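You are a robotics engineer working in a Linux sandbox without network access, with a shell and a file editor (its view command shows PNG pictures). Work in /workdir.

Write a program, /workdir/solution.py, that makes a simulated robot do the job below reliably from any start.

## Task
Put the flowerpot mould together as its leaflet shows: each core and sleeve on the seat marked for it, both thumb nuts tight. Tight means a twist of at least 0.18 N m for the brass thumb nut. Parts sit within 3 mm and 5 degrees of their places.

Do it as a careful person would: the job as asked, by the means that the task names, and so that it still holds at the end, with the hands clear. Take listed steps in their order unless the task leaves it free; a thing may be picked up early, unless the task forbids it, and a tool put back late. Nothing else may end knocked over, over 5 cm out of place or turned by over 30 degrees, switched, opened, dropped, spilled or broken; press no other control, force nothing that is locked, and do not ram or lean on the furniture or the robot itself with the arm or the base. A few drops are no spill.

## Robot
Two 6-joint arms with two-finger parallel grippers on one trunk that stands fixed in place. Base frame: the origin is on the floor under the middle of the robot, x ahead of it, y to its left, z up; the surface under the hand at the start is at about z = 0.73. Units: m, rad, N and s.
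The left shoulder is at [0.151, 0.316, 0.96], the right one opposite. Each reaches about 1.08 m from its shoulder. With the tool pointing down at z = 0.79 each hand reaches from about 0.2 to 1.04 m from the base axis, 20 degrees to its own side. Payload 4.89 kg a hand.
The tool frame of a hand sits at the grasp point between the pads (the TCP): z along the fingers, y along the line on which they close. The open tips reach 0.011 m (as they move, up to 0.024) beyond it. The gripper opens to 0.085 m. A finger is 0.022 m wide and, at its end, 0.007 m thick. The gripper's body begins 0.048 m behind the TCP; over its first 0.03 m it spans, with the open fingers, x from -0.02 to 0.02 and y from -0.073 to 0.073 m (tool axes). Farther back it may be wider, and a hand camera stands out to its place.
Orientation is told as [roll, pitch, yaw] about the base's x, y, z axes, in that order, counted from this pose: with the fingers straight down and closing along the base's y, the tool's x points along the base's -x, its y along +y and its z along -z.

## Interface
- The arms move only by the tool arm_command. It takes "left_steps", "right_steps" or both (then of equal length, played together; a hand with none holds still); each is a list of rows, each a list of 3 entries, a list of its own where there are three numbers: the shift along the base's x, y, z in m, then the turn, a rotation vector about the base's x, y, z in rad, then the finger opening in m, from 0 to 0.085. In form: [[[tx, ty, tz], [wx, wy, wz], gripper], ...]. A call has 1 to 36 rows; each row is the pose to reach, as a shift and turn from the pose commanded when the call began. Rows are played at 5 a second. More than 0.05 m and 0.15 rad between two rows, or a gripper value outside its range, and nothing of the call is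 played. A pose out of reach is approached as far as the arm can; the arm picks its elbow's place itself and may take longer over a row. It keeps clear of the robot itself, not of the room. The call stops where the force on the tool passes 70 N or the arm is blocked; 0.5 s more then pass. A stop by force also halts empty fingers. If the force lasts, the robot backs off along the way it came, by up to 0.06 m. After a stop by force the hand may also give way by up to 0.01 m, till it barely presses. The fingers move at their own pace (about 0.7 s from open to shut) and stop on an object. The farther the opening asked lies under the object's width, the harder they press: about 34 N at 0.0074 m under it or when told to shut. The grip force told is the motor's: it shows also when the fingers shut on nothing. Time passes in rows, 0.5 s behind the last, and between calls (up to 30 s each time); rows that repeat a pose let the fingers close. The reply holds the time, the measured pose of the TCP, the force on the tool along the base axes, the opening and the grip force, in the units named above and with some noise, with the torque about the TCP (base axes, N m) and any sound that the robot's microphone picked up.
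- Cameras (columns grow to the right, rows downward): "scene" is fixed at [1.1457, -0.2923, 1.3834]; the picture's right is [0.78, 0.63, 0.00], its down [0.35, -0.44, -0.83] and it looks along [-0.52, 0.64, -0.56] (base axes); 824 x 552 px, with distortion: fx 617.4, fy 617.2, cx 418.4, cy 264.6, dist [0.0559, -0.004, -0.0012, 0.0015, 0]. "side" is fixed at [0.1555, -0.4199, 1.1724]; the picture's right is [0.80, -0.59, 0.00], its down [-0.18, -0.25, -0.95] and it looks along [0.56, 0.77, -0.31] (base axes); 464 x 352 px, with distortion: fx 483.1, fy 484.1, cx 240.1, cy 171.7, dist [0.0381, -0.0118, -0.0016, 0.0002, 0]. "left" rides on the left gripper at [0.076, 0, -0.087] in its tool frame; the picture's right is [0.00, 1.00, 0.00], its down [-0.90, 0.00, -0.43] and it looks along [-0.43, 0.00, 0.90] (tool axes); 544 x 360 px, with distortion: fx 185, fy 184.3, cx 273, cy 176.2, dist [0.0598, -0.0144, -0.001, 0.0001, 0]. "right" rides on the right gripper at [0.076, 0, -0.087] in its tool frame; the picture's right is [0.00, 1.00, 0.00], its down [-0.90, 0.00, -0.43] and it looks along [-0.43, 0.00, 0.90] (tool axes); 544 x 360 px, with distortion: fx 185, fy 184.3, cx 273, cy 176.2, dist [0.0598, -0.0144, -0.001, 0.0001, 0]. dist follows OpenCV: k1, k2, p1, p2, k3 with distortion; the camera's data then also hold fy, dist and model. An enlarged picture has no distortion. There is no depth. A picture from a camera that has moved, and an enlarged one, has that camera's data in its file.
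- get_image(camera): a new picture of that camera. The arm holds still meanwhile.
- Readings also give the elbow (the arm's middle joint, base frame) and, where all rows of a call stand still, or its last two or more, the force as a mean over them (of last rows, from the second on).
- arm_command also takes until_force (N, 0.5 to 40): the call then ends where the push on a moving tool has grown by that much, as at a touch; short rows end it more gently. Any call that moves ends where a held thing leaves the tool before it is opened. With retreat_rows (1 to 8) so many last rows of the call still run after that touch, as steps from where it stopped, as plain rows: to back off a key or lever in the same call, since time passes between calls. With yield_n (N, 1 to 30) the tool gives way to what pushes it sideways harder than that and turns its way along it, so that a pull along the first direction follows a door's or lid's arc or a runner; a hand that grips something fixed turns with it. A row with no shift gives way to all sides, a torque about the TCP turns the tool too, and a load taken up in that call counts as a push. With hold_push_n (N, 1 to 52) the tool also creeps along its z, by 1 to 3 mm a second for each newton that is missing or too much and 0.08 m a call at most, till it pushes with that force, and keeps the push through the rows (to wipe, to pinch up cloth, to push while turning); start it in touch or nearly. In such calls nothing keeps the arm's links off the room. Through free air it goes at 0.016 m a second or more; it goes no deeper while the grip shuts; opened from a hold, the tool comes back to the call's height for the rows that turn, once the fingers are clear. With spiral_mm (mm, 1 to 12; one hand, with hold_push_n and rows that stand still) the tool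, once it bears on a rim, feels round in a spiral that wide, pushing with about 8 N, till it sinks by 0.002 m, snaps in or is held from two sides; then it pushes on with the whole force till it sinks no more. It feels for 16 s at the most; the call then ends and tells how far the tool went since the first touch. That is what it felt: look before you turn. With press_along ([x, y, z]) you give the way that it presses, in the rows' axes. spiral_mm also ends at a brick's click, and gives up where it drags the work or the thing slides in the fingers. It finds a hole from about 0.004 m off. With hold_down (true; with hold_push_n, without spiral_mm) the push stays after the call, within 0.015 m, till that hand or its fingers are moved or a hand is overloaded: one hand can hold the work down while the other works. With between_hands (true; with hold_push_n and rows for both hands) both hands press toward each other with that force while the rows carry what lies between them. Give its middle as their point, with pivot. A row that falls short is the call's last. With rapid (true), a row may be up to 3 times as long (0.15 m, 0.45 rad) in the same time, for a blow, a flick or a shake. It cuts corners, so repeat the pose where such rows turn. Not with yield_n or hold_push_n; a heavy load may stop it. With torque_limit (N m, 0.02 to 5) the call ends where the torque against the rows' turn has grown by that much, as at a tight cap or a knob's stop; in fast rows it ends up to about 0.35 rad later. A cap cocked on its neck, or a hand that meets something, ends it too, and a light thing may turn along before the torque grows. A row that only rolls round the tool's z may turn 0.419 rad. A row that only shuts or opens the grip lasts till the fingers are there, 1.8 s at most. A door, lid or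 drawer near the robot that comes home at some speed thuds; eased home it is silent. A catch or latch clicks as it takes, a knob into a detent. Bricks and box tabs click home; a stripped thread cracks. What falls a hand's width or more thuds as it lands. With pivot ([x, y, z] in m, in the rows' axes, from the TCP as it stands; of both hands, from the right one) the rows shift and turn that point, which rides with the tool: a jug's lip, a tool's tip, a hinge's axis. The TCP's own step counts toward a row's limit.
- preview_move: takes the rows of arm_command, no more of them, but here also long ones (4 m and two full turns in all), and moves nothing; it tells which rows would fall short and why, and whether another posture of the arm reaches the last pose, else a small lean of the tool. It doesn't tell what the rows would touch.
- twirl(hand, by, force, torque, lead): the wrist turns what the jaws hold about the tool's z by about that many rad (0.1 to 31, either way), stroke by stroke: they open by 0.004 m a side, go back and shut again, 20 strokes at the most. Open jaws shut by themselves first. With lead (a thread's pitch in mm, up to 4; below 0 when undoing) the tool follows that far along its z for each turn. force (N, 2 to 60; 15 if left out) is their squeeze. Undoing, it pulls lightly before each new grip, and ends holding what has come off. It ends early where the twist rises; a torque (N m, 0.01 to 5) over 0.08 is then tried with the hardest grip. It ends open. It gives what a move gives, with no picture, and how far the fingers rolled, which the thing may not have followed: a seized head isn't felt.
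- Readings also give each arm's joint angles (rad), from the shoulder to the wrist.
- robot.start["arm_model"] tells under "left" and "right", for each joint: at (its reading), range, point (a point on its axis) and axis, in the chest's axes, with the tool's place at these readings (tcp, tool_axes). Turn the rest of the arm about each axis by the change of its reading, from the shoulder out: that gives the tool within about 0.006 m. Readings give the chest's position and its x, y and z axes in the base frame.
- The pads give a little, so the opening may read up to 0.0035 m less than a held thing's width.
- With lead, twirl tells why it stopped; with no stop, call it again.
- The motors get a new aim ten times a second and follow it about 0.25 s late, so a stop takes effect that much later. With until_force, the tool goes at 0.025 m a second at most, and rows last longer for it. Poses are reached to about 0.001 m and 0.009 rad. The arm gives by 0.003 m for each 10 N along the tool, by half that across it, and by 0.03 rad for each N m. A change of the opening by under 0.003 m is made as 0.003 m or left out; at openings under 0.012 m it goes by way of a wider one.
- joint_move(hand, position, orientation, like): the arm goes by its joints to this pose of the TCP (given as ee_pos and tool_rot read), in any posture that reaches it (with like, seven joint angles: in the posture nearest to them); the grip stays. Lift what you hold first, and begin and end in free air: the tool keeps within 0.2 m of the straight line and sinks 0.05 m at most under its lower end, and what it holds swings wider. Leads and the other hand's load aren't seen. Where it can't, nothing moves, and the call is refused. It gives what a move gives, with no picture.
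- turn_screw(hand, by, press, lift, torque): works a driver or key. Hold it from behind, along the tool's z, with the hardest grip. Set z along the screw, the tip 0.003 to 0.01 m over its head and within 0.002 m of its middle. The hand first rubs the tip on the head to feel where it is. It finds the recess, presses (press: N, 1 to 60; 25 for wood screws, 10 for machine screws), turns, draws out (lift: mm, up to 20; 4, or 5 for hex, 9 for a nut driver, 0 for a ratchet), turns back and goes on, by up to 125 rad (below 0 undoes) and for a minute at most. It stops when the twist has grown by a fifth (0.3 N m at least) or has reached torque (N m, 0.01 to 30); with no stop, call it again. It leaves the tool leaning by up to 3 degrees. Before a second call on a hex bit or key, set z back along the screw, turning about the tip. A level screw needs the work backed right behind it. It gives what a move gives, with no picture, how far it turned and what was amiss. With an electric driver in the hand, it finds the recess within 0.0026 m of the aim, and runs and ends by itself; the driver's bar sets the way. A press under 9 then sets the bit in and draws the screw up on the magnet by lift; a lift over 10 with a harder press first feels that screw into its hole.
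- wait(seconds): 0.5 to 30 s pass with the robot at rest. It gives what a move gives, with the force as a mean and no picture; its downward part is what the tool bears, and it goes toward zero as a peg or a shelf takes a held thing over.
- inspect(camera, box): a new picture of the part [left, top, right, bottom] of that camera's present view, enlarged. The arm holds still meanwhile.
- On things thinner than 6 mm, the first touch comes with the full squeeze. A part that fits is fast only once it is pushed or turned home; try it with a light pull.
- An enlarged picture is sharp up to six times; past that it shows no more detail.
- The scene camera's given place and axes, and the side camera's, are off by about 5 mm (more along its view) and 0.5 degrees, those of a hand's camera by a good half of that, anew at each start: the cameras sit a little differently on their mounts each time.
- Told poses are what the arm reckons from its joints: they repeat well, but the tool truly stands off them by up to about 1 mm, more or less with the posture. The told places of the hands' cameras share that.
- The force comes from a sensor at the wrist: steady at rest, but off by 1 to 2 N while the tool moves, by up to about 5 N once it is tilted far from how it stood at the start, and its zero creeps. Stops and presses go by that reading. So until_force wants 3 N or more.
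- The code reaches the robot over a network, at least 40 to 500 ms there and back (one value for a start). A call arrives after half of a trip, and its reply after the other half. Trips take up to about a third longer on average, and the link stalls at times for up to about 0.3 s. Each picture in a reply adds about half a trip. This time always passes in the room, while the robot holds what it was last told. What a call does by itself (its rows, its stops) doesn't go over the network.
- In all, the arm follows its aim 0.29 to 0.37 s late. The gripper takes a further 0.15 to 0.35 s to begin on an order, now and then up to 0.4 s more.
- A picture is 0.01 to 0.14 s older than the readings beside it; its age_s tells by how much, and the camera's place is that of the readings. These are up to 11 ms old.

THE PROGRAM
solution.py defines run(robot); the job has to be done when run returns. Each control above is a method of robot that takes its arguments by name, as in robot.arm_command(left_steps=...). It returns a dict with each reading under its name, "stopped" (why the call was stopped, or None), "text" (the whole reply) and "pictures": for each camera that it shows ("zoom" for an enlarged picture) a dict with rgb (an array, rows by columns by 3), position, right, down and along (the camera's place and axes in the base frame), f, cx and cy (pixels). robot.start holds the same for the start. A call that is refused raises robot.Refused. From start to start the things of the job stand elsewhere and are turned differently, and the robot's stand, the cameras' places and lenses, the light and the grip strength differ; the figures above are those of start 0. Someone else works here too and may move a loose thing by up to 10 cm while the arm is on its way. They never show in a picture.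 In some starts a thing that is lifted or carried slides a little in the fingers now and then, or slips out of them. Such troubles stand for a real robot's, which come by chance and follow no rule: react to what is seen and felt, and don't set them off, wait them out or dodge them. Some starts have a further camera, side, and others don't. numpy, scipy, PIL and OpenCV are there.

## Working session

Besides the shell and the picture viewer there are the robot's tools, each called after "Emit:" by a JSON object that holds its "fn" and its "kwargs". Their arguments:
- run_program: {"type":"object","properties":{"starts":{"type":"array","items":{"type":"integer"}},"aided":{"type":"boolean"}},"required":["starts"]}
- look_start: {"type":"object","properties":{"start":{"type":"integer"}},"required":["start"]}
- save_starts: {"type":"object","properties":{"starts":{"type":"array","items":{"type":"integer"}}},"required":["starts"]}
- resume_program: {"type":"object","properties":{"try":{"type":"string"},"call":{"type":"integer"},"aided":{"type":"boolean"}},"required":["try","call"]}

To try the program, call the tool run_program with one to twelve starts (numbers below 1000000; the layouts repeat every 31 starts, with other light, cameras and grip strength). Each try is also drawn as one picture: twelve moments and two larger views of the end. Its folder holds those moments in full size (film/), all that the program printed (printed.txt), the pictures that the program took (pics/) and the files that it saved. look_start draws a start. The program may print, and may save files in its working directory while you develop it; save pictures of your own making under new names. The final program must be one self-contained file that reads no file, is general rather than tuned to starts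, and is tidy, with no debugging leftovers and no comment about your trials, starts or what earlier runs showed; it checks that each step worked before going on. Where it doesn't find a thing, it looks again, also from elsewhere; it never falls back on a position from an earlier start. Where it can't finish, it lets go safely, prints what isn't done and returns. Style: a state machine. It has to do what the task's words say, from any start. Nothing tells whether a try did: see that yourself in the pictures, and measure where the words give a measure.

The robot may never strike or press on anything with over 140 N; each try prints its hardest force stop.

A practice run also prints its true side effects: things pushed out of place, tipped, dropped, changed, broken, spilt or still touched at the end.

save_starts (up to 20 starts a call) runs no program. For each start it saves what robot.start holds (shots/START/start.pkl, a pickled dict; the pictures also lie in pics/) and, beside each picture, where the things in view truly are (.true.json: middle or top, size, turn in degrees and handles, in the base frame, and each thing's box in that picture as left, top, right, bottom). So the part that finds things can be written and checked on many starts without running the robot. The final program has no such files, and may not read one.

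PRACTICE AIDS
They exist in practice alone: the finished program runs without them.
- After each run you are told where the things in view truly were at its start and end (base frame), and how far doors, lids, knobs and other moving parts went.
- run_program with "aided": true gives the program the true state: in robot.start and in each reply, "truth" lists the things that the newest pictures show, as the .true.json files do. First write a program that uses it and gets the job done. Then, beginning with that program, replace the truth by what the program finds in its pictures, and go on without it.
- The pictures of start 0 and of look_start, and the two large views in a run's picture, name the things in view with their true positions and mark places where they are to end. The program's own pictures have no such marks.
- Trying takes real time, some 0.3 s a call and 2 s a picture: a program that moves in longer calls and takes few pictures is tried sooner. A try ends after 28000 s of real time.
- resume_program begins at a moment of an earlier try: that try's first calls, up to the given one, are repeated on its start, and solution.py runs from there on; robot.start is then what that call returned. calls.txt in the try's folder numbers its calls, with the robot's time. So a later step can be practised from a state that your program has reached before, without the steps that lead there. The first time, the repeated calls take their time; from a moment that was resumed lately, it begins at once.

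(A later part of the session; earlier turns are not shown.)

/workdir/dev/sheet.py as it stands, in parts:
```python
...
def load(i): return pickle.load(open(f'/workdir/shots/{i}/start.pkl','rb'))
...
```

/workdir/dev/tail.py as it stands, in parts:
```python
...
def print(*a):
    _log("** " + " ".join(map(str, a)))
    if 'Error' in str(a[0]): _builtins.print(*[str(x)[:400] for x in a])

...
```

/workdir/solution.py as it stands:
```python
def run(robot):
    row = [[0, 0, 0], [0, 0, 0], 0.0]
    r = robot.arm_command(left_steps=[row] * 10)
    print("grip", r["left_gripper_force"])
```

Emit:
{"fn": "run_program", "kwargs": {"starts": [5152,5024,5056,5120,5216,5248,5313,5345,5377,5409,5410,5443], "aided": true}}

```text
start 5152: the program ran to its end; ended at 4 s after 1 calls; force stops 0; side effects: none; picture: runs/040_start5152/film.png
truly, at the start (base frame, m): small brass core middle [0.533, 0.45, 0.748], turned -90.0 degrees; yellow mould sleeve middle [0.598, 0.118, 0.747], turned 177.0 degrees; white pouring cup middle [0.478, 0.155, 0.745], turned -90.0 degrees; medium brass core middle [0.588, 0.45, 0.749], turned -90.0 degrees; red mould sleeve middle [0.646, 0.483, 0.747], turned -69.0 degrees; white pouring cup middle [0.533, 0.155, 0.745], turned -90.0 degrees; large brass core middle [0.478, 0.45, 0.751], turned -90.0 degrees; blue mould sleeve middle [0.598, 0.241, 0.747], turned -12.0 degrees; white pouring cup middle [0.588, 0.155, 0.745], turned -90.0 degrees; black clamp bar middle [0.677, 0.179, 0.735], turned 75.0 degrees; steel spacer middle [0.541, 0.085, 0.747], turned 14.0 degrees; steel spacer middle [0.415, 0.166, 0.747], turned 93.0 degrees; brass thumb nut middle [0.348, 0.285, 0.737], turned -79.0 degrees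; brass thumb nut middle [0.454, 0.5, 0.737], turned -136.0 degrees; glazed wall pane middle [0.561, -0.015, 0.789], turned -90.0 degrees; glazed wall pane middle [0.525, -0.015, 0.789], turned -90.0 degrees
truly, at the end (base frame, m): small brass core middle [0.533, 0.45, 0.748], turned -90.0 degrees; yellow mould sleeve middle [0.598, 0.118, 0.747], turned 177.0 degrees; white pouring cup middle [0.478, 0.155, 0.745], turned -90.0 degrees; medium brass core middle [0.588, 0.45, 0.749], turned -90.0 degrees; red mould sleeve middle [0.646, 0.483, 0.747], turned -69.0 degrees; white pouring cup middle [0.533, 0.155, 0.745], turned -90.0 degrees; large brass core middle [0.478, 0.45, 0.751], turned -90.0 degrees; blue mould sleeve middle [0.598, 0.241, 0.747], turned -12.0 degrees; white pouring cup middle [0.588, 0.155, 0.745], turned -90.0 degrees; black clamp bar middle [0.677, 0.179, 0.735], turned 75.0 degrees; steel spacer middle [0.541, 0.085, 0.747], turned 14.0 degrees; steel spacer middle [0.415, 0.166, 0.747], turned 93.0 degrees; brass thumb nut middle [0.348, 0.285, 0.737], turned -79.0 degrees; brass thumb nut middle [0.454, 0.5, 0.737], turned -136.0 degrees; glazed wall pane middle [0.561, -0.015, 0.789], turned -90.0 degrees; glazed wall pane middle [0.525, -0.015, 0.789], turned -90.0 degrees
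grip 18.3

start 5024: the program ran to its end; ended at 4 s after 1 calls; force stops 0; side effects: none; picture: runs/040_start5024/film.png
truly, at the start (base frame, m): small brass core middle [0.533, 0.6, 0.748], turned -90.0 degrees; yellow mould sleeve middle [0.714, 0.499, 0.747], turned 139.0 degrees; white pouring cup middle [0.478, 0.305, 0.745], turned -90.0 degrees; medium brass core middle [0.588, 0.6, 0.749], turned -90.0 degrees; red mould sleeve middle [0.566, 0.425, 0.747], turned 173.0 degrees; white pouring cup middle [0.533, 0.305, 0.745], turned -90.0 degrees; large brass core middle [0.478, 0.6, 0.751], turned -90.0 degrees; blue mould sleeve middle [0.71, 0.352, 0.747], turned 88.0 degrees; white pouring cup middle [0.588, 0.305, 0.745], turned -90.0 degrees; black clamp bar middle [0.643, 0.454, 0.735], turned -98.0 degrees; steel spacer middle [0.737, 0.577, 0.747], turned 112.0 degrees; steel spacer middle [0.652, 0.304, 0.747], turned 92.0 degrees; brass thumb nut middle [0.394, 0.45, 0.737], turned -14.0 degrees; brass thumb nut middle [0.632, 0.632, 0.737], turned -18.0 degrees; glazed wall pane middle [0.561, 0.135, 0.789], turned -90.0 degrees; glazed wall pane middle [0.525, 0.135, 0.789], turned -90.0 degrees
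truly, at the end (base frame, m): small brass core middle [0.533, 0.6, 0.748], turned -90.0 degrees; yellow mould sleeve middle [0.714, 0.499, 0.747], turned 139.0 degrees; white pouring cup middle [0.478, 0.305, 0.745], turned -90.0 degrees; medium brass core middle [0.588, 0.6, 0.749], turned -90.0 degrees; red mould sleeve middle [0.566, 0.425, 0.747], turned 173.0 degrees; white pouring cup middle [0.533, 0.305, 0.745], turned -90.0 degrees; large brass core middle [0.478, 0.6, 0.751], turned -90.0 degrees; blue mould sleeve middle [0.71, 0.352, 0.747], turned 88.0 degrees; white pouring cup middle [0.588, 0.305, 0.745], turned -90.0 degrees; black clamp bar middle [0.643, 0.454, 0.735], turned -98.0 degrees; steel spacer middle [0.737, 0.577, 0.747], turned 112.0 degrees; steel spacer middle [0.652, 0.304, 0.747], turned 92.0 degrees; brass thumb nut middle [0.394, 0.45, 0.737], turned -14.0 degrees; brass thumb nut middle [0.632, 0.632, 0.737], turned -18.0 degrees; glazed wall pane middle [0.561, 0.135, 0.789], turned -90.0 degrees; glazed wall pane middle [0.525, 0.135, 0.789], turned -90.0 degrees
grip 22.6

start 5056: the program ran to its end; ended at 4 s after 1 calls; force stops 0; side effects: none; picture: runs/040_start5056/film.png
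truly, at the start (base frame, m): small brass core middle [0.633, 0.5, 0.748], turned -90.0 degrees; yellow mould sleeve middle [0.688, 0.356, 0.747], turned 153.0 degrees; white pouring cup middle [0.578, 0.205, 0.745], turned -90.0 degrees; medium brass core middle [0.688, 0.5, 0.749], turned -90.0 degrees; red mould sleeve middle [0.768, 0.494, 0.747], turned -7.0 degrees; white pouring cup middle [0.633, 0.205, 0.745], turned -90.0 degrees; large brass core middle [0.578, 0.5, 0.751], turned -90.0 degrees; blue mould sleeve middle [0.76, 0.168, 0.747], turned -47.0 degrees; white pouring cup middle [0.688, 0.205, 0.745], turned -90.0 degrees; black clamp bar middle [0.445, 0.289, 0.735], turned 28.0 degrees; steel spacer middle [0.7, 0.421, 0.747], turned -75.0 degrees; steel spacer middle [0.637, 0.422, 0.747], turned -170.0 degrees; brass thumb nut middle [0.606, 0.58, 0.737], turned -52.0 degrees; brass thumb nut middle [0.778, 0.576, 0.737], turned -144.0 degrees; green door panel middle [0.585, 0.035, 0.789], turned -90.0 degrees; glazed wall pane middle [0.625, 0.035, 0.789], turned -90.0 degrees
truly, at the end (base frame, m): small brass core middle [0.633, 0.5, 0.748], turned -90.0 degrees; yellow mould sleeve middle [0.688, 0.356, 0.747], turned 153.0 degrees; white pouring cup middle [0.578, 0.205, 0.745], turned -90.0 degrees; medium brass core middle [0.688, 0.5, 0.749], turned -90.0 degrees; red mould sleeve middle [0.768, 0.494, 0.747], turned -7.0 degrees; white pouring cup middle [0.633, 0.205, 0.745], turned -90.0 degrees; large brass core middle [0.578, 0.5, 0.751], turned -90.0 degrees; blue mould sleeve middle [0.76, 0.168, 0.747], turned -47.0 degrees; white pouring cup middle [0.688, 0.205, 0.745], turned -90.0 degrees; black clamp bar middle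 [0.445, 0.289, 0.735], turned 28.0 degrees; steel spacer middle [0.7, 0.421, 0.747], turned -75.0 degrees; steel spacer middle [0.637, 0.422, 0.747], turned -170.0 degrees; brass thumb nut middle [0.606, 0.58, 0.737], turned -52.0 degrees; brass thumb nut middle [0.778, 0.576, 0.737], turned -144.0 degrees; green door panel middle [0.585, 0.035, 0.789], turned -90.0 degrees; glazed wall pane middle [0.625, 0.035, 0.789], turned -90.0 degrees
grip 20.9

start 5120: the program ran to its end; ended at 3 s after 1 calls; force stops 0; side effects: none; picture: runs/040_start5120/film.png
truly, at the start (base frame, m): small brass core middle [0.633, 0.5, 0.748], turned -90.0 degrees; yellow mould sleeve middle [0.576, 0.575, 0.747], turned -59.0 degrees; white pouring cup middle [0.578, 0.205, 0.745], turned -90.0 degrees; medium brass core middle [0.688, 0.5, 0.749], turned -90.0 degrees; red mould sleeve middle [0.527, 0.371, 0.747], turned 8.0 degrees; white pouring cup middle [0.633, 0.205, 0.745], turned -90.0 degrees; large brass core middle [0.578, 0.5, 0.751], turned -90.0 degrees; blue mould sleeve middle [0.681, 0.267, 0.747], turned 150.0 degrees; white pouring cup middle [0.688, 0.205, 0.745], turned -90.0 degrees; black clamp bar middle [0.74, 0.389, 0.735], turned -132.0 degrees; steel spacer middle [0.577, 0.152, 0.747], turned 8.0 degrees; steel spacer middle [0.644, 0.156, 0.747], turned -23.0 degrees; brass thumb nut middle [0.78, 0.538, 0.737], turned 85.0 degrees; brass thumb nut middle [0.69, 0.591, 0.737], turned -47.0 degrees; green door panel middle [0.585, 0.035, 0.789], turned -90.0 degrees; glazed wall pane middle [0.625, 0.035, 0.789], turned -90.0 degrees
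truly, at the end (base frame, m): small brass core middle [0.633, 0.5, 0.748], turned -90.0 degrees; yellow mould sleeve middle [0.576, 0.575, 0.747], turned -59.0 degrees; white pouring cup middle [0.578, 0.205, 0.745], turned -90.0 degrees; medium brass core middle [0.688, 0.5, 0.749], turned -90.0 degrees; red mould sleeve middle [0.527, 0.371, 0.747], turned 8.0 degrees; white pouring cup middle [0.633, 0.205, 0.745], turned -90.0 degrees; large brass core middle [0.578, 0.5, 0.751], turned -90.0 degrees; blue mould sleeve middle [0.681, 0.267, 0.747], turned 150.0 degrees; white pouring cup middle [0.688, 0.205, 0.745], turned -90.0 degrees; black clamp bar middle [0.74, 0.389, 0.735], turned -132.0 degrees; steel spacer middle [0.577, 0.152, 0.747], turned 8.0 degrees; steel spacer middle [0.644, 0.156, 0.747], turned -23.0 degrees; brass thumb nut middle [0.78, 0.538, 0.737], turned 85.0 degrees; brass thumb nut middle [0.69, 0.591, 0.737], turned -47.0 degrees; green door panel middle [0.585, 0.035, 0.789], turned -90.0 degrees; glazed wall pane middle [0.625, 0.035, 0.789], turned -90.0 degrees
grip 24.0

start 5216: the program ran to its end; ended at 3 s after 1 calls; force stops 0; side effects: none; picture: runs/040_start5216/film.png
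truly, at the start (base frame, m): small brass core middle [0.683, 0.5, 0.748], turned -90.0 degrees; yellow mould sleeve middle [0.543, 0.11, 0.747], turned -41.0 degrees; white pouring cup middle [0.628, 0.205, 0.745], turned -90.0 degrees; medium brass core middle [0.738, 0.5, 0.749], turned -90.0 degrees; red mould sleeve middle [0.864, 0.43, 0.747], turned -74.0 degrees; white pouring cup middle [0.683, 0.205, 0.745], turned -90.0 degrees; large brass core middle [0.628, 0.5, 0.751], turned -90.0 degrees; blue mould sleeve middle [0.864, 0.144, 0.747], turned 105.0 degrees; white pouring cup middle [0.738, 0.205, 0.745], turned -90.0 degrees; black clamp bar middle [0.827, 0.293, 0.735], turned -101.0 degrees; steel spacer middle [0.6, 0.157, 0.747], turned -102.0 degrees; steel spacer middle [0.594, 0.217, 0.747], turned -142.0 degrees; brass thumb nut middle [0.569, 0.307, 0.737], turned -112.0 degrees; brass thumb nut middle [0.829, 0.53, 0.737], turned 159.0 degrees; green door panel middle [0.635, 0.035, 0.789], turned -90.0 degrees; glazed wall pane middle [0.675, 0.035, 0.789], turned -90.0 degrees
truly, at the end (base frame, m): small brass core middle [0.683, 0.5, 0.748], turned -90.0 degrees; yellow mould sleeve middle [0.543, 0.11, 0.747], turned -41.0 degrees; white pouring cup middle [0.628, 0.205, 0.745], turned -90.0 degrees; medium brass core middle [0.738, 0.5, 0.749], turned -90.0 degrees; red mould sleeve middle [0.864, 0.43, 0.747], turned -74.0 degrees; white pouring cup middle [0.683, 0.205, 0.745], turned -90.0 degrees; large brass core middle [0.628, 0.5, 0.751], turned -90.0 degrees; blue mould sleeve middle [0.864, 0.144, 0.747], turned 105.0 degrees; white pouring cup middle [0.738, 0.205, 0.745], turned -90.0 degrees; black clamp bar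 middle [0.827, 0.293, 0.735], turned -101.0 degrees; steel spacer middle [0.6, 0.157, 0.747], turned -102.0 degrees; steel spacer middle [0.594, 0.217, 0.747], turned -142.0 degrees; brass thumb nut middle [0.569, 0.307, 0.737], turned -112.0 degrees; brass thumb nut middle [0.829, 0.53, 0.737], turned 159.0 degrees; green door panel middle [0.635, 0.035, 0.789], turned -90.0 degrees; glazed wall pane middle [0.675, 0.035, 0.789], turned -90.0 degrees
grip 30.5

start 5248: the program ran to its end; ended at 4 s after 1 calls; force stops 0; side effects: none; picture: runs/040_start5248/film.png
truly, at the start (base frame, m): small brass core middle [0.583, 0.5, 0.748], turned -90.0 degrees; yellow mould sleeve middle [0.407, 0.268, 0.747], turned 76.0 degrees; white pouring cup middle [0.528, 0.205, 0.745], turned -90.0 degrees; medium brass core middle [0.638, 0.5, 0.749], turned -90.0 degrees; red mould sleeve middle [0.771, 0.251, 0.747], turned -41.0 degrees; white pouring cup middle [0.583, 0.205, 0.745], turned -90.0 degrees; large brass core middle [0.528, 0.5, 0.751], turned -90.0 degrees; blue mould sleeve middle [0.432, 0.405, 0.747], turned -64.0 degrees; white pouring cup middle [0.638, 0.205, 0.745], turned -90.0 degrees; black clamp bar middle [0.735, 0.418, 0.735], turned -110.0 degrees; steel spacer middle [0.621, 0.327, 0.747], turned -61.0 degrees; steel spacer middle [0.73, 0.198, 0.747], turned 11.0 degrees; brass thumb nut middle [0.622, 0.276, 0.737], turned -155.0 degrees; brass thumb nut middle [0.601, 0.565, 0.737], turned -51.0 degrees; green door panel middle [0.535, 0.035, 0.789], turned -90.0 degrees; glazed wall pane middle [0.575, 0.035, 0.789], turned -90.0 degrees
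truly, at the end (base frame, m): small brass core middle [0.583, 0.5, 0.748], turned -90.0 degrees; yellow mould sleeve middle [0.407, 0.268, 0.747], turned 76.0 degrees; white pouring cup middle [0.528, 0.205, 0.745], turned -90.0 degrees; medium brass core middle [0.638, 0.5, 0.749], turned -90.0 degrees; red mould sleeve middle [0.771, 0.251, 0.747], turned -41.0 degrees; white pouring cup middle [0.583, 0.205, 0.745], turned -90.0 degrees; large brass core middle [0.528, 0.5, 0.751], turned -90.0 degrees; blue mould sleeve middle [0.432, 0.405, 0.747], turned -64.0 degrees; white pouring cup middle [0.638, 0.205, 0.745], turned -90.0 degrees; black clamp bar middle [0.735, 0.418, 0.735], turned -110.0 degrees; steel spacer middle [0.621, 0.327, 0.747], turned -61.0 degrees; steel spacer middle [0.73, 0.198, 0.747], turned 11.0 degrees; brass thumb nut middle [0.622, 0.276, 0.737], turned -155.0 degrees; brass thumb nut middle [0.601, 0.565, 0.737], turned -51.0 degrees; green door panel middle [0.535, 0.035, 0.789], turned -90.0 degrees; glazed wall pane middle [0.575, 0.035, 0.789], turned -90.0 degrees
grip 23.6

start 5313: the program ran to its end; ended at 4 s after 1 calls; force stops 0; side effects: none; picture: runs/040_start5313/film.png
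truly, at the start (base frame, m): small brass core middle [0.683, 0.5, 0.748], turned -90.0 degrees; yellow mould sleeve middle [0.492, 0.281, 0.747], turned -28.0 degrees; white pouring cup middle [0.628, 0.205, 0.745], turned -90.0 degrees; medium brass core middle [0.738, 0.5, 0.749], turned -90.0 degrees; red mould sleeve middle [0.621, 0.563, 0.747], turned -85.0 degrees; white pouring cup middle [0.683, 0.205, 0.745], turned -90.0 degrees; large brass core middle [0.628, 0.5, 0.751], turned -90.0 degrees; blue mould sleeve middle [0.679, 0.134, 0.747], turned 169.0 degrees; white pouring cup middle [0.738, 0.205, 0.745], turned -90.0 degrees; black clamp bar middle [0.83, 0.399, 0.735], turned -86.0 degrees; steel spacer middle [0.541, 0.265, 0.747], turned 55.0 degrees; steel spacer middle [0.837, 0.27, 0.747], turned 102.0 degrees; brass thumb nut middle [0.813, 0.139, 0.737], turned 153.0 degrees; brass thumb nut middle [0.752, 0.354, 0.737], turned 67.0 degrees; green door panel middle [0.635, 0.035, 0.789], turned -90.0 degrees; glazed wall pane middle [0.675, 0.035, 0.789], turned -90.0 degrees
truly, at the end (base frame, m): small brass core middle [0.683, 0.5, 0.748], turned -90.0 degrees; yellow mould sleeve middle [0.492, 0.281, 0.747], turned -28.0 degrees; white pouring cup middle [0.628, 0.205, 0.745], turned -90.0 degrees; medium brass core middle [0.738, 0.5, 0.749], turned -90.0 degrees; red mould sleeve middle [0.621, 0.563, 0.747], turned -85.0 degrees; white pouring cup middle [0.683, 0.205, 0.745], turned -90.0 degrees; large brass core middle [0.628, 0.5, 0.751], turned -90.0 degrees; blue mould sleeve middle [0.679, 0.134, 0.747], turned 169.0 degrees; white pouring cup middle [0.738, 0.205, 0.745], turned -90.0 degrees; black clamp bar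 middle [0.83, 0.399, 0.735], turned -86.0 degrees; steel spacer middle [0.541, 0.265, 0.747], turned 55.0 degrees; steel spacer middle [0.837, 0.27, 0.747], turned 102.0 degrees; brass thumb nut middle [0.813, 0.139, 0.737], turned 153.0 degrees; brass thumb nut middle [0.752, 0.354, 0.737], turned 67.0 degrees; green door panel middle [0.635, 0.035, 0.789], turned -90.0 degrees; glazed wall pane middle [0.675, 0.035, 0.789], turned -90.0 degrees
grip 23.6

start 5345: the program ran to its end; ended at 4 s after 1 calls; force stops 0; side effects: none; picture: runs/040_start5345/film.png
truly, at the start (base frame, m): small brass core middle [0.533, 0.45, 0.748], turned -90.0 degrees; yellow mould sleeve middle [0.539, 0.513, 0.747], turned -121.0 degrees; white pouring cup middle [0.478, 0.155, 0.745], turned -90.0 degrees; medium brass core middle [0.588, 0.45, 0.749], turned -90.0 degrees; red mould sleeve middle [0.676, 0.492, 0.747], turned 144.0 degrees; white pouring cup middle [0.533, 0.155, 0.745], turned -90.0 degrees; large brass core middle [0.478, 0.45, 0.751], turned -90.0 degrees; blue mould sleeve middle [0.377, 0.293, 0.747], turned -105.0 degrees; white pouring cup middle [0.588, 0.155, 0.745], turned -90.0 degrees; black clamp bar middle [0.654, 0.314, 0.735], turned -152.0 degrees; steel spacer middle [0.591, 0.213, 0.747], turned 62.0 degrees; steel spacer middle [0.705, 0.167, 0.747], turned -23.0 degrees; brass thumb nut middle [0.398, 0.193, 0.737], turned 122.0 degrees; brass thumb nut middle [0.341, 0.423, 0.737], turned 66.0 degrees; green door panel middle [0.485, -0.015, 0.789], turned -90.0 degrees; glazed wall pane middle [0.525, -0.015, 0.789], turned -90.0 degrees
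truly, at the end (base frame, m): small brass core middle [0.533, 0.45, 0.748], turned -90.0 degrees; yellow mould sleeve middle [0.539, 0.513, 0.747], turned -121.0 degrees; white pouring cup middle [0.478, 0.155, 0.745], turned -90.0 degrees; medium brass core middle [0.588, 0.45, 0.749], turned -90.0 degrees; red mould sleeve middle [0.676, 0.492, 0.747], turned 144.0 degrees; white pouring cup middle [0.533, 0.155, 0.745], turned -90.0 degrees; large brass core middle [0.478, 0.45, 0.751], turned -90.0 degrees; blue mould sleeve middle [0.377, 0.293, 0.747], turned -105.0 degrees; white pouring cup middle [0.588, 0.155, 0.745], turned -90.0 degrees; black clamp bar middle [0.654, 0.314, 0.735], turned -152.0 degrees; steel spacer middle [0.591, 0.213, 0.747], turned 62.0 degrees; steel spacer middle [0.705, 0.167, 0.747], turned -23.0 degrees; brass thumb nut middle [0.398, 0.193, 0.737], turned 122.0 degrees; brass thumb nut middle [0.341, 0.423, 0.737], turned 66.0 degrees; green door panel middle [0.485, -0.015, 0.789], turned -90.0 degrees; glazed wall pane middle [0.525, -0.015, 0.789], turned -90.0 degrees
grip 24.2

start 5377: the program ran to its end; ended at 4 s after 1 calls; force stops 0; side effects: none; picture: runs/040_start5377/film.png
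truly, at the start (base frame, m): small brass core middle [0.533, 0.6, 0.748], turned -90.0 degrees; yellow mould sleeve middle [0.532, 0.669, 0.747], turned 13.0 degrees; white pouring cup middle [0.478, 0.305, 0.745], turned -90.0 degrees; medium brass core middle [0.588, 0.6, 0.749], turned -90.0 degrees; red mould sleeve middle [0.639, 0.46, 0.747], turned 166.0 degrees; white pouring cup middle [0.533, 0.305, 0.745], turned -90.0 degrees; large brass core middle [0.478, 0.6, 0.751], turned -90.0 degrees; blue mould sleeve middle [0.558, 0.238, 0.747], turned 112.0 degrees; white pouring cup middle [0.588, 0.305, 0.745], turned -90.0 degrees; black clamp bar middle [0.693, 0.302, 0.735], turned 113.0 degrees; steel spacer middle [0.339, 0.346, 0.747], turned 137.0 degrees; steel spacer middle [0.544, 0.434, 0.747], turned 115.0 degrees; brass thumb nut middle [0.674, 0.657, 0.737], turned 55.0 degrees; brass thumb nut middle [0.728, 0.457, 0.737], turned -87.0 degrees; glazed wall pane middle [0.561, 0.135, 0.789], turned -90.0 degrees; glazed wall pane middle [0.525, 0.135, 0.789], turned -90.0 degrees
truly, at the end (base frame, m): small brass core middle [0.533, 0.6, 0.748], turned -90.0 degrees; yellow mould sleeve middle [0.532, 0.669, 0.747], turned 13.0 degrees; white pouring cup middle [0.478, 0.305, 0.745], turned -90.0 degrees; medium brass core middle [0.588, 0.6, 0.749], turned -90.0 degrees; red mould sleeve middle [0.639, 0.46, 0.747], turned 166.0 degrees; white pouring cup middle [0.533, 0.305, 0.745], turned -90.0 degrees; large brass core middle [0.478, 0.6, 0.751], turned -90.0 degrees; blue mould sleeve middle [0.558, 0.238, 0.747], turned 112.0 degrees; white pouring cup middle [0.588, 0.305, 0.745], turned -90.0 degrees; black clamp bar middle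 [0.693, 0.302, 0.735], turned 113.0 degrees; steel spacer middle [0.339, 0.346, 0.747], turned 137.0 degrees; steel spacer middle [0.544, 0.434, 0.747], turned 115.0 degrees; brass thumb nut middle [0.674, 0.657, 0.737], turned 55.0 degrees; brass thumb nut middle [0.728, 0.457, 0.737], turned -87.0 degrees; glazed wall pane middle [0.561, 0.135, 0.789], turned -90.0 degrees; glazed wall pane middle [0.525, 0.135, 0.789], turned -90.0 degrees
grip 33.9

start 5409: the program ran to its end; ended at 4 s after 1 calls; force stops 0; side effects: none; picture: runs/040_start5409/film.png
truly, at the start (base frame, m): small brass core middle [0.683, 0.45, 0.748], turned -90.0 degrees; yellow mould sleeve middle [0.596, 0.102, 0.747], turned 87.0 degrees; white pouring cup middle [0.628, 0.155, 0.745], turned -90.0 degrees; medium brass core middle [0.738, 0.45, 0.749], turned -90.0 degrees; red mould sleeve middle [0.508, 0.341, 0.747], turned 64.0 degrees; white pouring cup middle [0.683, 0.155, 0.745], turned -90.0 degrees; large brass core middle [0.628, 0.45, 0.751], turned -90.0 degrees; blue mould sleeve middle [0.83, 0.478, 0.747], turned 51.0 degrees; white pouring cup middle [0.738, 0.155, 0.745], turned -90.0 degrees; black clamp bar middle [0.817, 0.267, 0.735], turned -81.0 degrees; steel spacer middle [0.738, 0.373, 0.747], turned 122.0 degrees; steel spacer middle [0.651, 0.119, 0.747], turned 129.0 degrees; brass thumb nut middle [0.498, 0.428, 0.737], turned -64.0 degrees; brass thumb nut middle [0.742, 0.325, 0.737], turned -65.0 degrees; green door panel middle [0.635, -0.015, 0.789], turned -90.0 degrees; glazed wall pane middle [0.675, -0.015, 0.789], turned -90.0 degrees
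truly, at the end (base frame, m): small brass core middle [0.683, 0.45, 0.748], turned -90.0 degrees; yellow mould sleeve middle [0.596, 0.102, 0.747], turned 87.0 degrees; white pouring cup middle [0.628, 0.155, 0.745], turned -90.0 degrees; medium brass core middle [0.738, 0.45, 0.749], turned -90.0 degrees; red mould sleeve middle [0.508, 0.341, 0.747], turned 64.0 degrees; white pouring cup middle [0.683, 0.155, 0.745], turned -90.0 degrees; large brass core middle [0.628, 0.45, 0.751], turned -90.0 degrees; blue mould sleeve middle [0.83, 0.478, 0.747], turned 51.0 degrees; white pouring cup middle [0.738, 0.155, 0.745], turned -90.0 degrees; black clamp bar middle [0.817, 0.267, 0.735], turned -81.0 degrees; steel spacer middle [0.738, 0.373, 0.747], turned 122.0 degrees; steel spacer middle [0.651, 0.119, 0.747], turned 129.0 degrees; brass thumb nut middle [0.498, 0.428, 0.737], turned -64.0 degrees; brass thumb nut middle [0.742, 0.325, 0.737], turned -65.0 degrees; green door panel middle [0.635, -0.015, 0.789], turned -90.0 degrees; glazed wall pane middle [0.675, -0.015, 0.789], turned -90.0 degrees
grip 32.8

start 5410: the program ran to its end; ended at 4 s after 1 calls; force stops 0; side effects: none; picture: runs/040_start5410/film.png
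truly, at the start (base frame, m): small brass core middle [0.533, 0.5, 0.748], turned -90.0 degrees; yellow mould sleeve middle [0.628, 0.416, 0.747], turned 126.0 degrees; white pouring cup middle [0.478, 0.205, 0.745], turned -90.0 degrees; medium brass core middle [0.588, 0.5, 0.749], turned -90.0 degrees; red mould sleeve middle [0.672, 0.537, 0.747], turned -9.0 degrees; white pouring cup middle [0.533, 0.205, 0.745], turned -90.0 degrees; large brass core middle [0.478, 0.5, 0.751], turned -90.0 degrees; blue mould sleeve middle [0.689, 0.329, 0.747], turned -110.0 degrees; white pouring cup middle [0.588, 0.205, 0.745], turned -90.0 degrees; black clamp bar middle [0.362, 0.281, 0.735], turned -128.0 degrees; steel spacer middle [0.658, 0.276, 0.747], turned 74.0 degrees; steel spacer middle [0.562, 0.337, 0.747], turned 42.0 degrees; brass thumb nut middle [0.594, 0.287, 0.737], turned 143.0 degrees; brass thumb nut middle [0.393, 0.45, 0.737], turned 30.0 degrees; green door panel middle [0.485, 0.035, 0.789], turned -90.0 degrees; glazed wall pane middle [0.525, 0.035, 0.789], turned -90.0 degrees
truly, at the end (base frame, m): small brass core middle [0.533, 0.5, 0.748], turned -90.0 degrees; yellow mould sleeve middle [0.628, 0.416, 0.747], turned 126.0 degrees; white pouring cup middle [0.478, 0.205, 0.745], turned -90.0 degrees; medium brass core middle [0.588, 0.5, 0.749], turned -90.0 degrees; red mould sleeve middle [0.672, 0.537, 0.747], turned -9.0 degrees; white pouring cup middle [0.533, 0.205, 0.745], turned -90.0 degrees; large brass core middle [0.478, 0.5, 0.751], turned -90.0 degrees; blue mould sleeve middle [0.689, 0.329, 0.747], turned -110.0 degrees; white pouring cup middle [0.588, 0.205, 0.745], turned -90.0 degrees; black clamp bar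 middle [0.362, 0.281, 0.735], turned -128.0 degrees; steel spacer middle [0.658, 0.276, 0.747], turned 74.0 degrees; steel spacer middle [0.562, 0.337, 0.747], turned 42.0 degrees; brass thumb nut middle [0.594, 0.287, 0.737], turned 143.0 degrees; brass thumb nut middle [0.393, 0.45, 0.737], turned 30.0 degrees; green door panel middle [0.485, 0.035, 0.789], turned -90.0 degrees; glazed wall pane middle [0.525, 0.035, 0.789], turned -90.0 degrees
grip 22.0

start 5443: the program ran to its end; ended at 4 s after 1 calls; force stops 0; side effects: none; picture: runs/040_start5443/film.png
truly, at the start (base frame, m): small brass core middle [0.533, 0.55, 0.748], turned -90.0 degrees; yellow mould sleeve middle [0.412, 0.579, 0.747], turned -23.0 degrees; white pouring cup middle [0.478, 0.255, 0.745], turned -90.0 degrees; medium brass core middle [0.588, 0.55, 0.749], turned -90.0 degrees; red mould sleeve middle [0.67, 0.472, 0.747], turned 7.0 degrees; white pouring cup middle [0.533, 0.255, 0.745], turned -90.0 degrees; large brass core middle [0.478, 0.55, 0.751], turned -90.0 degrees; blue mould sleeve middle [0.586, 0.339, 0.747], turned -144.0 degrees; white pouring cup middle [0.588, 0.255, 0.745], turned -90.0 degrees; black clamp bar middle [0.356, 0.305, 0.735], turned 103.0 degrees; steel spacer middle [0.674, 0.627, 0.747], turned -125.0 degrees; steel spacer middle [0.657, 0.335, 0.747], turned 147.0 degrees; brass thumb nut middle [0.618, 0.41, 0.737], turned 73.0 degrees; brass thumb nut middle [0.554, 0.615, 0.737], turned 124.0 degrees; glazed wall pane middle [0.561, 0.085, 0.789], turned -90.0 degrees; glazed wall pane middle [0.525, 0.085, 0.789], turned -90.0 degrees
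truly, at the end (base frame, m): small brass core middle [0.533, 0.55, 0.748], turned -90.0 degrees; yellow mould sleeve middle [0.412, 0.579, 0.747], turned -23.0 degrees; white pouring cup middle [0.478, 0.255, 0.745], turned -90.0 degrees; medium brass core middle [0.588, 0.55, 0.749], turned -90.0 degrees; red mould sleeve middle [0.67, 0.472, 0.747], turned 7.0 degrees; white pouring cup middle [0.533, 0.255, 0.745], turned -90.0 degrees; large brass core middle [0.478, 0.55, 0.751], turned -90.0 degrees; blue mould sleeve middle [0.586, 0.339, 0.747], turned -144.0 degrees; white pouring cup middle [0.588, 0.255, 0.745], turned -90.0 degrees; black clamp bar middle [0.356, 0.305, 0.735], turned 103.0 degrees; steel spacer middle [0.674, 0.627, 0.747], turned -125.0 degrees; steel spacer middle [0.657, 0.335, 0.747], turned 147.0 degrees; brass thumb nut middle [0.618, 0.41, 0.737], turned 73.0 degrees; brass thumb nut middle [0.554, 0.615, 0.737], turned 124.0 degrees; glazed wall pane middle [0.561, 0.085, 0.789], turned -90.0 degrees; glazed wall pane middle [0.525, 0.085, 0.789], turned -90.0 degrees
grip 26.5
```

```bash
cd /workdir && cp dev/final_v2.py solution.py && md5sum solution.py && cat dev/tail.py | head -90; grep -h -i -m3 "twirl" runs/016_start31/printed.txt runs/011_start5/printed.txt | cut -c1-300
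```

```text
78390bcd245df491b5e0ef7c79fb7c7f  solution.py


# ================================================================ development only
import pickle as _pickle, traceback as _traceback, builtins as _builtins, io as _io, base64 as _base64
np.set_printoptions(suppress=True, linewidth=250, precision=1)
_LOG, _SHOTS, _NOW, _STATES = [], [], [0.0, 0], {}
_KINDS = {k.name: k for k in CORES + SLEEVES + (SPACER, NUT, CUP, BAR)}
_RESUME = None
_INJECT = 0.0
_TRUTH = []
_TN = {'small core': 'small brass core', 'medium core': 'medium brass core', 'large core': 'large brass core', 'yellow sleeve': 'yellow mould sleeve', 'red sleeve': 'red mould sleeve', 'blue sleeve': 'blue mould sleeve', 'pouring cup': 'white pouring cup', 'clamp bar': 'black clamp bar', 'spacer': 'steel spacer', 'thumb nut': 'brass thumb nut'}

def _log(text):
    _LOG.append(f"{_NOW[0]:.0f} #{_NOW[1]} {text}")

def print(*a):
    _log("** " + " ".join(map(str, a)))
    if 'Error' in str(a[0]): _builtins.print(*[str(x)[:400] for x in a])

def _draw(view, part, name):
    im = np.clip(255 * (view.rgb / 255) ** 0.8, 0, 255).astype(np.uint8)[:, :, ::-1].copy()
    for u, v in view.project(moved(outline_of(part, view), part.axes, part.origin)[:, :3]):
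        if abs(u) < 2000 and abs(v) < 2000: cv2.circle(im, (int(u * 16), int(v * 16)), 16, (255, 0, 255), -1, cv2.LINE_AA, 4)
    cv2.imwrite(name, im)

def debug(tag, *a):
    a = list(a)
    if a and isinstance(a[0], View):
        view, part = a[:2]
        name = f"d{_NOW[1]:03d}_{tag}.jpg"
        _draw(view, part, name)
        _SHOTS.append((_NOW[1], tag, view.mount, part.kind.name, part.origin.copy(), part.axes.copy()))
        a = [f"s{part.support:.2f}"] + a[2:]
        if _TRUTH and tag in ('examined', 'grip') or _TRUTH and tag == 'close' and not part.upright:
            ts = [t for t in _TRUTH[-1] if t['name'] == _TN[part.kind.name]]
            if ts:
                t = min(ts, key=lambda t: np.linalg.norm(t['centre'] - part.middle))
                a += ['| err', (part.middle - t['centre']) * 1000, 'true tilt', t['tilt']]
    _log(f"{tag} " + " ".join(np.array2string(x, precision=3 if tag in ('plan', 'plate', 'calibrated') else 1) if isinstance(x, np.ndarray) else f"{x:.4g}" if isinstance(x, float) else str(x) for x in a))

_vinit = View.__init__
def _init(self, picture, mount=None, gains=1.0):
    _vinit(self, picture, mount, gains); self.mount = mount
View.__init__ = _init

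class _Recorder:
    def __init__(s, robot):
        s.robot = robot; s.start = robot.start; s.Refused = robot.Refused; s.log = [('start', {}, robot.start)]
    def __getattr__(s, name):
        def call(**kw):
            r = getattr(s.robot, name)(**kw)
            s.log.append((name, kw, r)); _NOW[0] = r.get('time_s', _NOW[0]); _NOW[1] += 1
            if r.get('truth'): _TRUTH[:] = [r['truth']['things'] if isinstance(r['truth'], dict) else r['truth']]
            if r.get('stopped') and not any(w in r['stopped'] for w in ('changed by as much', 'sank and bears', 'twist at the wrist')): _log(f"stopped: {r['stopped'].split('; the commanded')[0]}")
            odd = ['** ' * ('leant' in l) + l for l in r.get('text', '').split('\n') if 'sound' in l or 'heard' in l or 'leant' in l]
            if odd: _log(' | '.join(odd))
            return r
        return call

class _P(_pickle.Pickler):
    def persistent_id(s, o):
        if isinstance(o, Kind): return ('k', o.name)
        if isinstance(o, _Recorder): return ('r',)
        if isinstance(o, type) and o.__name__ in ('Part', 'Step', 'Room', 'Grasp'): return ('c', o.__name__)

def _freeze(job):
    f = _io.BytesIO()
    _P(f).dump(({k: v for k, v in job.__dict__.items() if k != 'hand' and not callable(v) or k == 'robot'},
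                {k: v for k, v in job.hand.__dict__.items() if not k.startswith('first')}))
    return f.getvalue()

def _thaw(job, data, rec):
    class U(_pickle.Unpickler):
        def persistent_load(s, p): return _KINDS[p[1]] if p[0] == 'k' else globals()[p[1]] if p[0] == 'c' else rec
    a, b = U(_io.BytesIO(data)).load()
    job.__dict__.update(a); job.hand.__dict__.update(b)

def run(robot):
    if _RESUME:
        r = robot.get_image(camera='left'); robot.start = {**robot.start, **r}
    rec = _Recorder(robot)
    job = Assembly(rec)
    if _RESUME:
        _thaw(job, _base64.b64decode(_RESUME[2]), rec); _NOW[1] = _RESUME[0] + 1
        job.park = lambda: State[_RESUME[1]]
    for st in State:
        if hasattr(job, st.name.lower()):
            def wrapped(f=getattr(job, st.name.lower()), st=st):
                if st.name in ('SEARCH', 'RETREAT', 'SET_ASIDE', 'REVIEW', 'NUDGE'): _log(f"> {st.name}")
                if st.name == 'LOCATE': _log(f"> LOCATE {job.part.kind.name}")
```

```bash
cd /workdir && sed -n 90,140p dev/tail.py; ls runs/016_start31 | head -20 | tr '\n' ' '; find runs -name '*.pkl' | sed 's/.*\///' | sort | uniq -c
```

```text
                if st.name == 'LOCATE': _log(f"> LOCATE {job.part.kind.name}")
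                _STATES[(_NOW[1], st.name)] = _freeze(job)
                return f()
            setattr(job, st.name.lower(), wrapped)
    if _INJECT:
        rng, plain, done = np.random.default_rng(int(robot.start['pictures']['left']['rgb'].sum())), job.travel, set()
        def travel(goal):
            if job.grip and job.step not in done and job.rest is None:
                done.add(job.step)
                route = job.route(goal)
                if rng.random() < _INJECT and route is not None and len(route) > 3:
                    n = rng.integers(1, len(route) - 1); hand = job.hand
                    hand.travel(route[:n]); hand.asked = job.grip.width + 0.02
                    hand.follow(route[n:n + 3]); rec.wait(seconds=1)
                    raise Trouble('INJECTED drop')
            plain(goal)
        job.travel = travel
    try:
        job.run()
    except Exception:
        print(_traceback.format_exc()[-400:]); _log(_traceback.format_exc())
    _builtins.print('left:', sum(s.part is None for s in job.steps))
    open('log.txt', 'w').write('\n'.join(_LOG) + '\n')
    _pickle.dump(rec.log, open('rec.pkl', 'wb')); _pickle.dump(_SHOTS, open('shots.pkl', 'wb')); _pickle.dump(_STATES, open('states.pkl', 'wb'))
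calls.txt d046_located.jpg d048_close.jpg d051_close.jpg d071_examined.jpg d081_examined.jpg d083_close.jpg d086_close.jpg d105_examined.jpg d107_close.jpg d110_close.jpg d129_examined.jpg d131_close.jpg d134_close.jpg d142_grip.jpg d151_check.jpg d153_located.jpg d155_close.jpg d158_close.jpg d178_examined.jpg       8 drops.pkl
      8 log.pkl
      6 reach.pkl
      7 rec.pkl
     38 shots.pkl
     37 states.pkl
```

```bash
cd /workdir && python3 - <<'E'
import pickle,glob
for f in sorted(glob.glob('runs/*/rec.pkl')+glob.glob('runs/*/log.pkl')):
    try:
        L=pickle.load(open(f,'rb'))
        g=[e[2].get('left_gripper_force',0) for e in L if isinstance(e,tuple) and len(e)>2 and isinstance(e[2],dict)]
        print(f, max(g) if g else None)
    except Exception as e: print(f,'x',str(e)[:50])
E
cat > solution.py <<'E'
def run(robot):
    row = [[0, 0, 0], [0, 0, 0], 0.0]
    r = robot.arm_command(left_steps=[row] * 10)
    print("grip", r["left_gripper_force"])
E
```

```text
runs/005_start1/log.pkl None
runs/006_start1/log.pkl None
runs/007_start0/log.pkl None
runs/007_start10/log.pkl None
runs/007_start2/log.pkl None
runs/007_start3/log.pkl None
runs/007_start5/log.pkl None
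runs/007_start9/log.pkl None
runs/009_start16/rec.pkl 29.7
runs/010_start4/rec.pkl 25.9
runs/011_start1/rec.pkl 40.5
runs/013_start2/rec.pkl 38.1
runs/021_start56/rec.pkl 24.5
runs/022_start50/rec.pkl 27.2
runs/023_start50/rec.pkl 27.2
```

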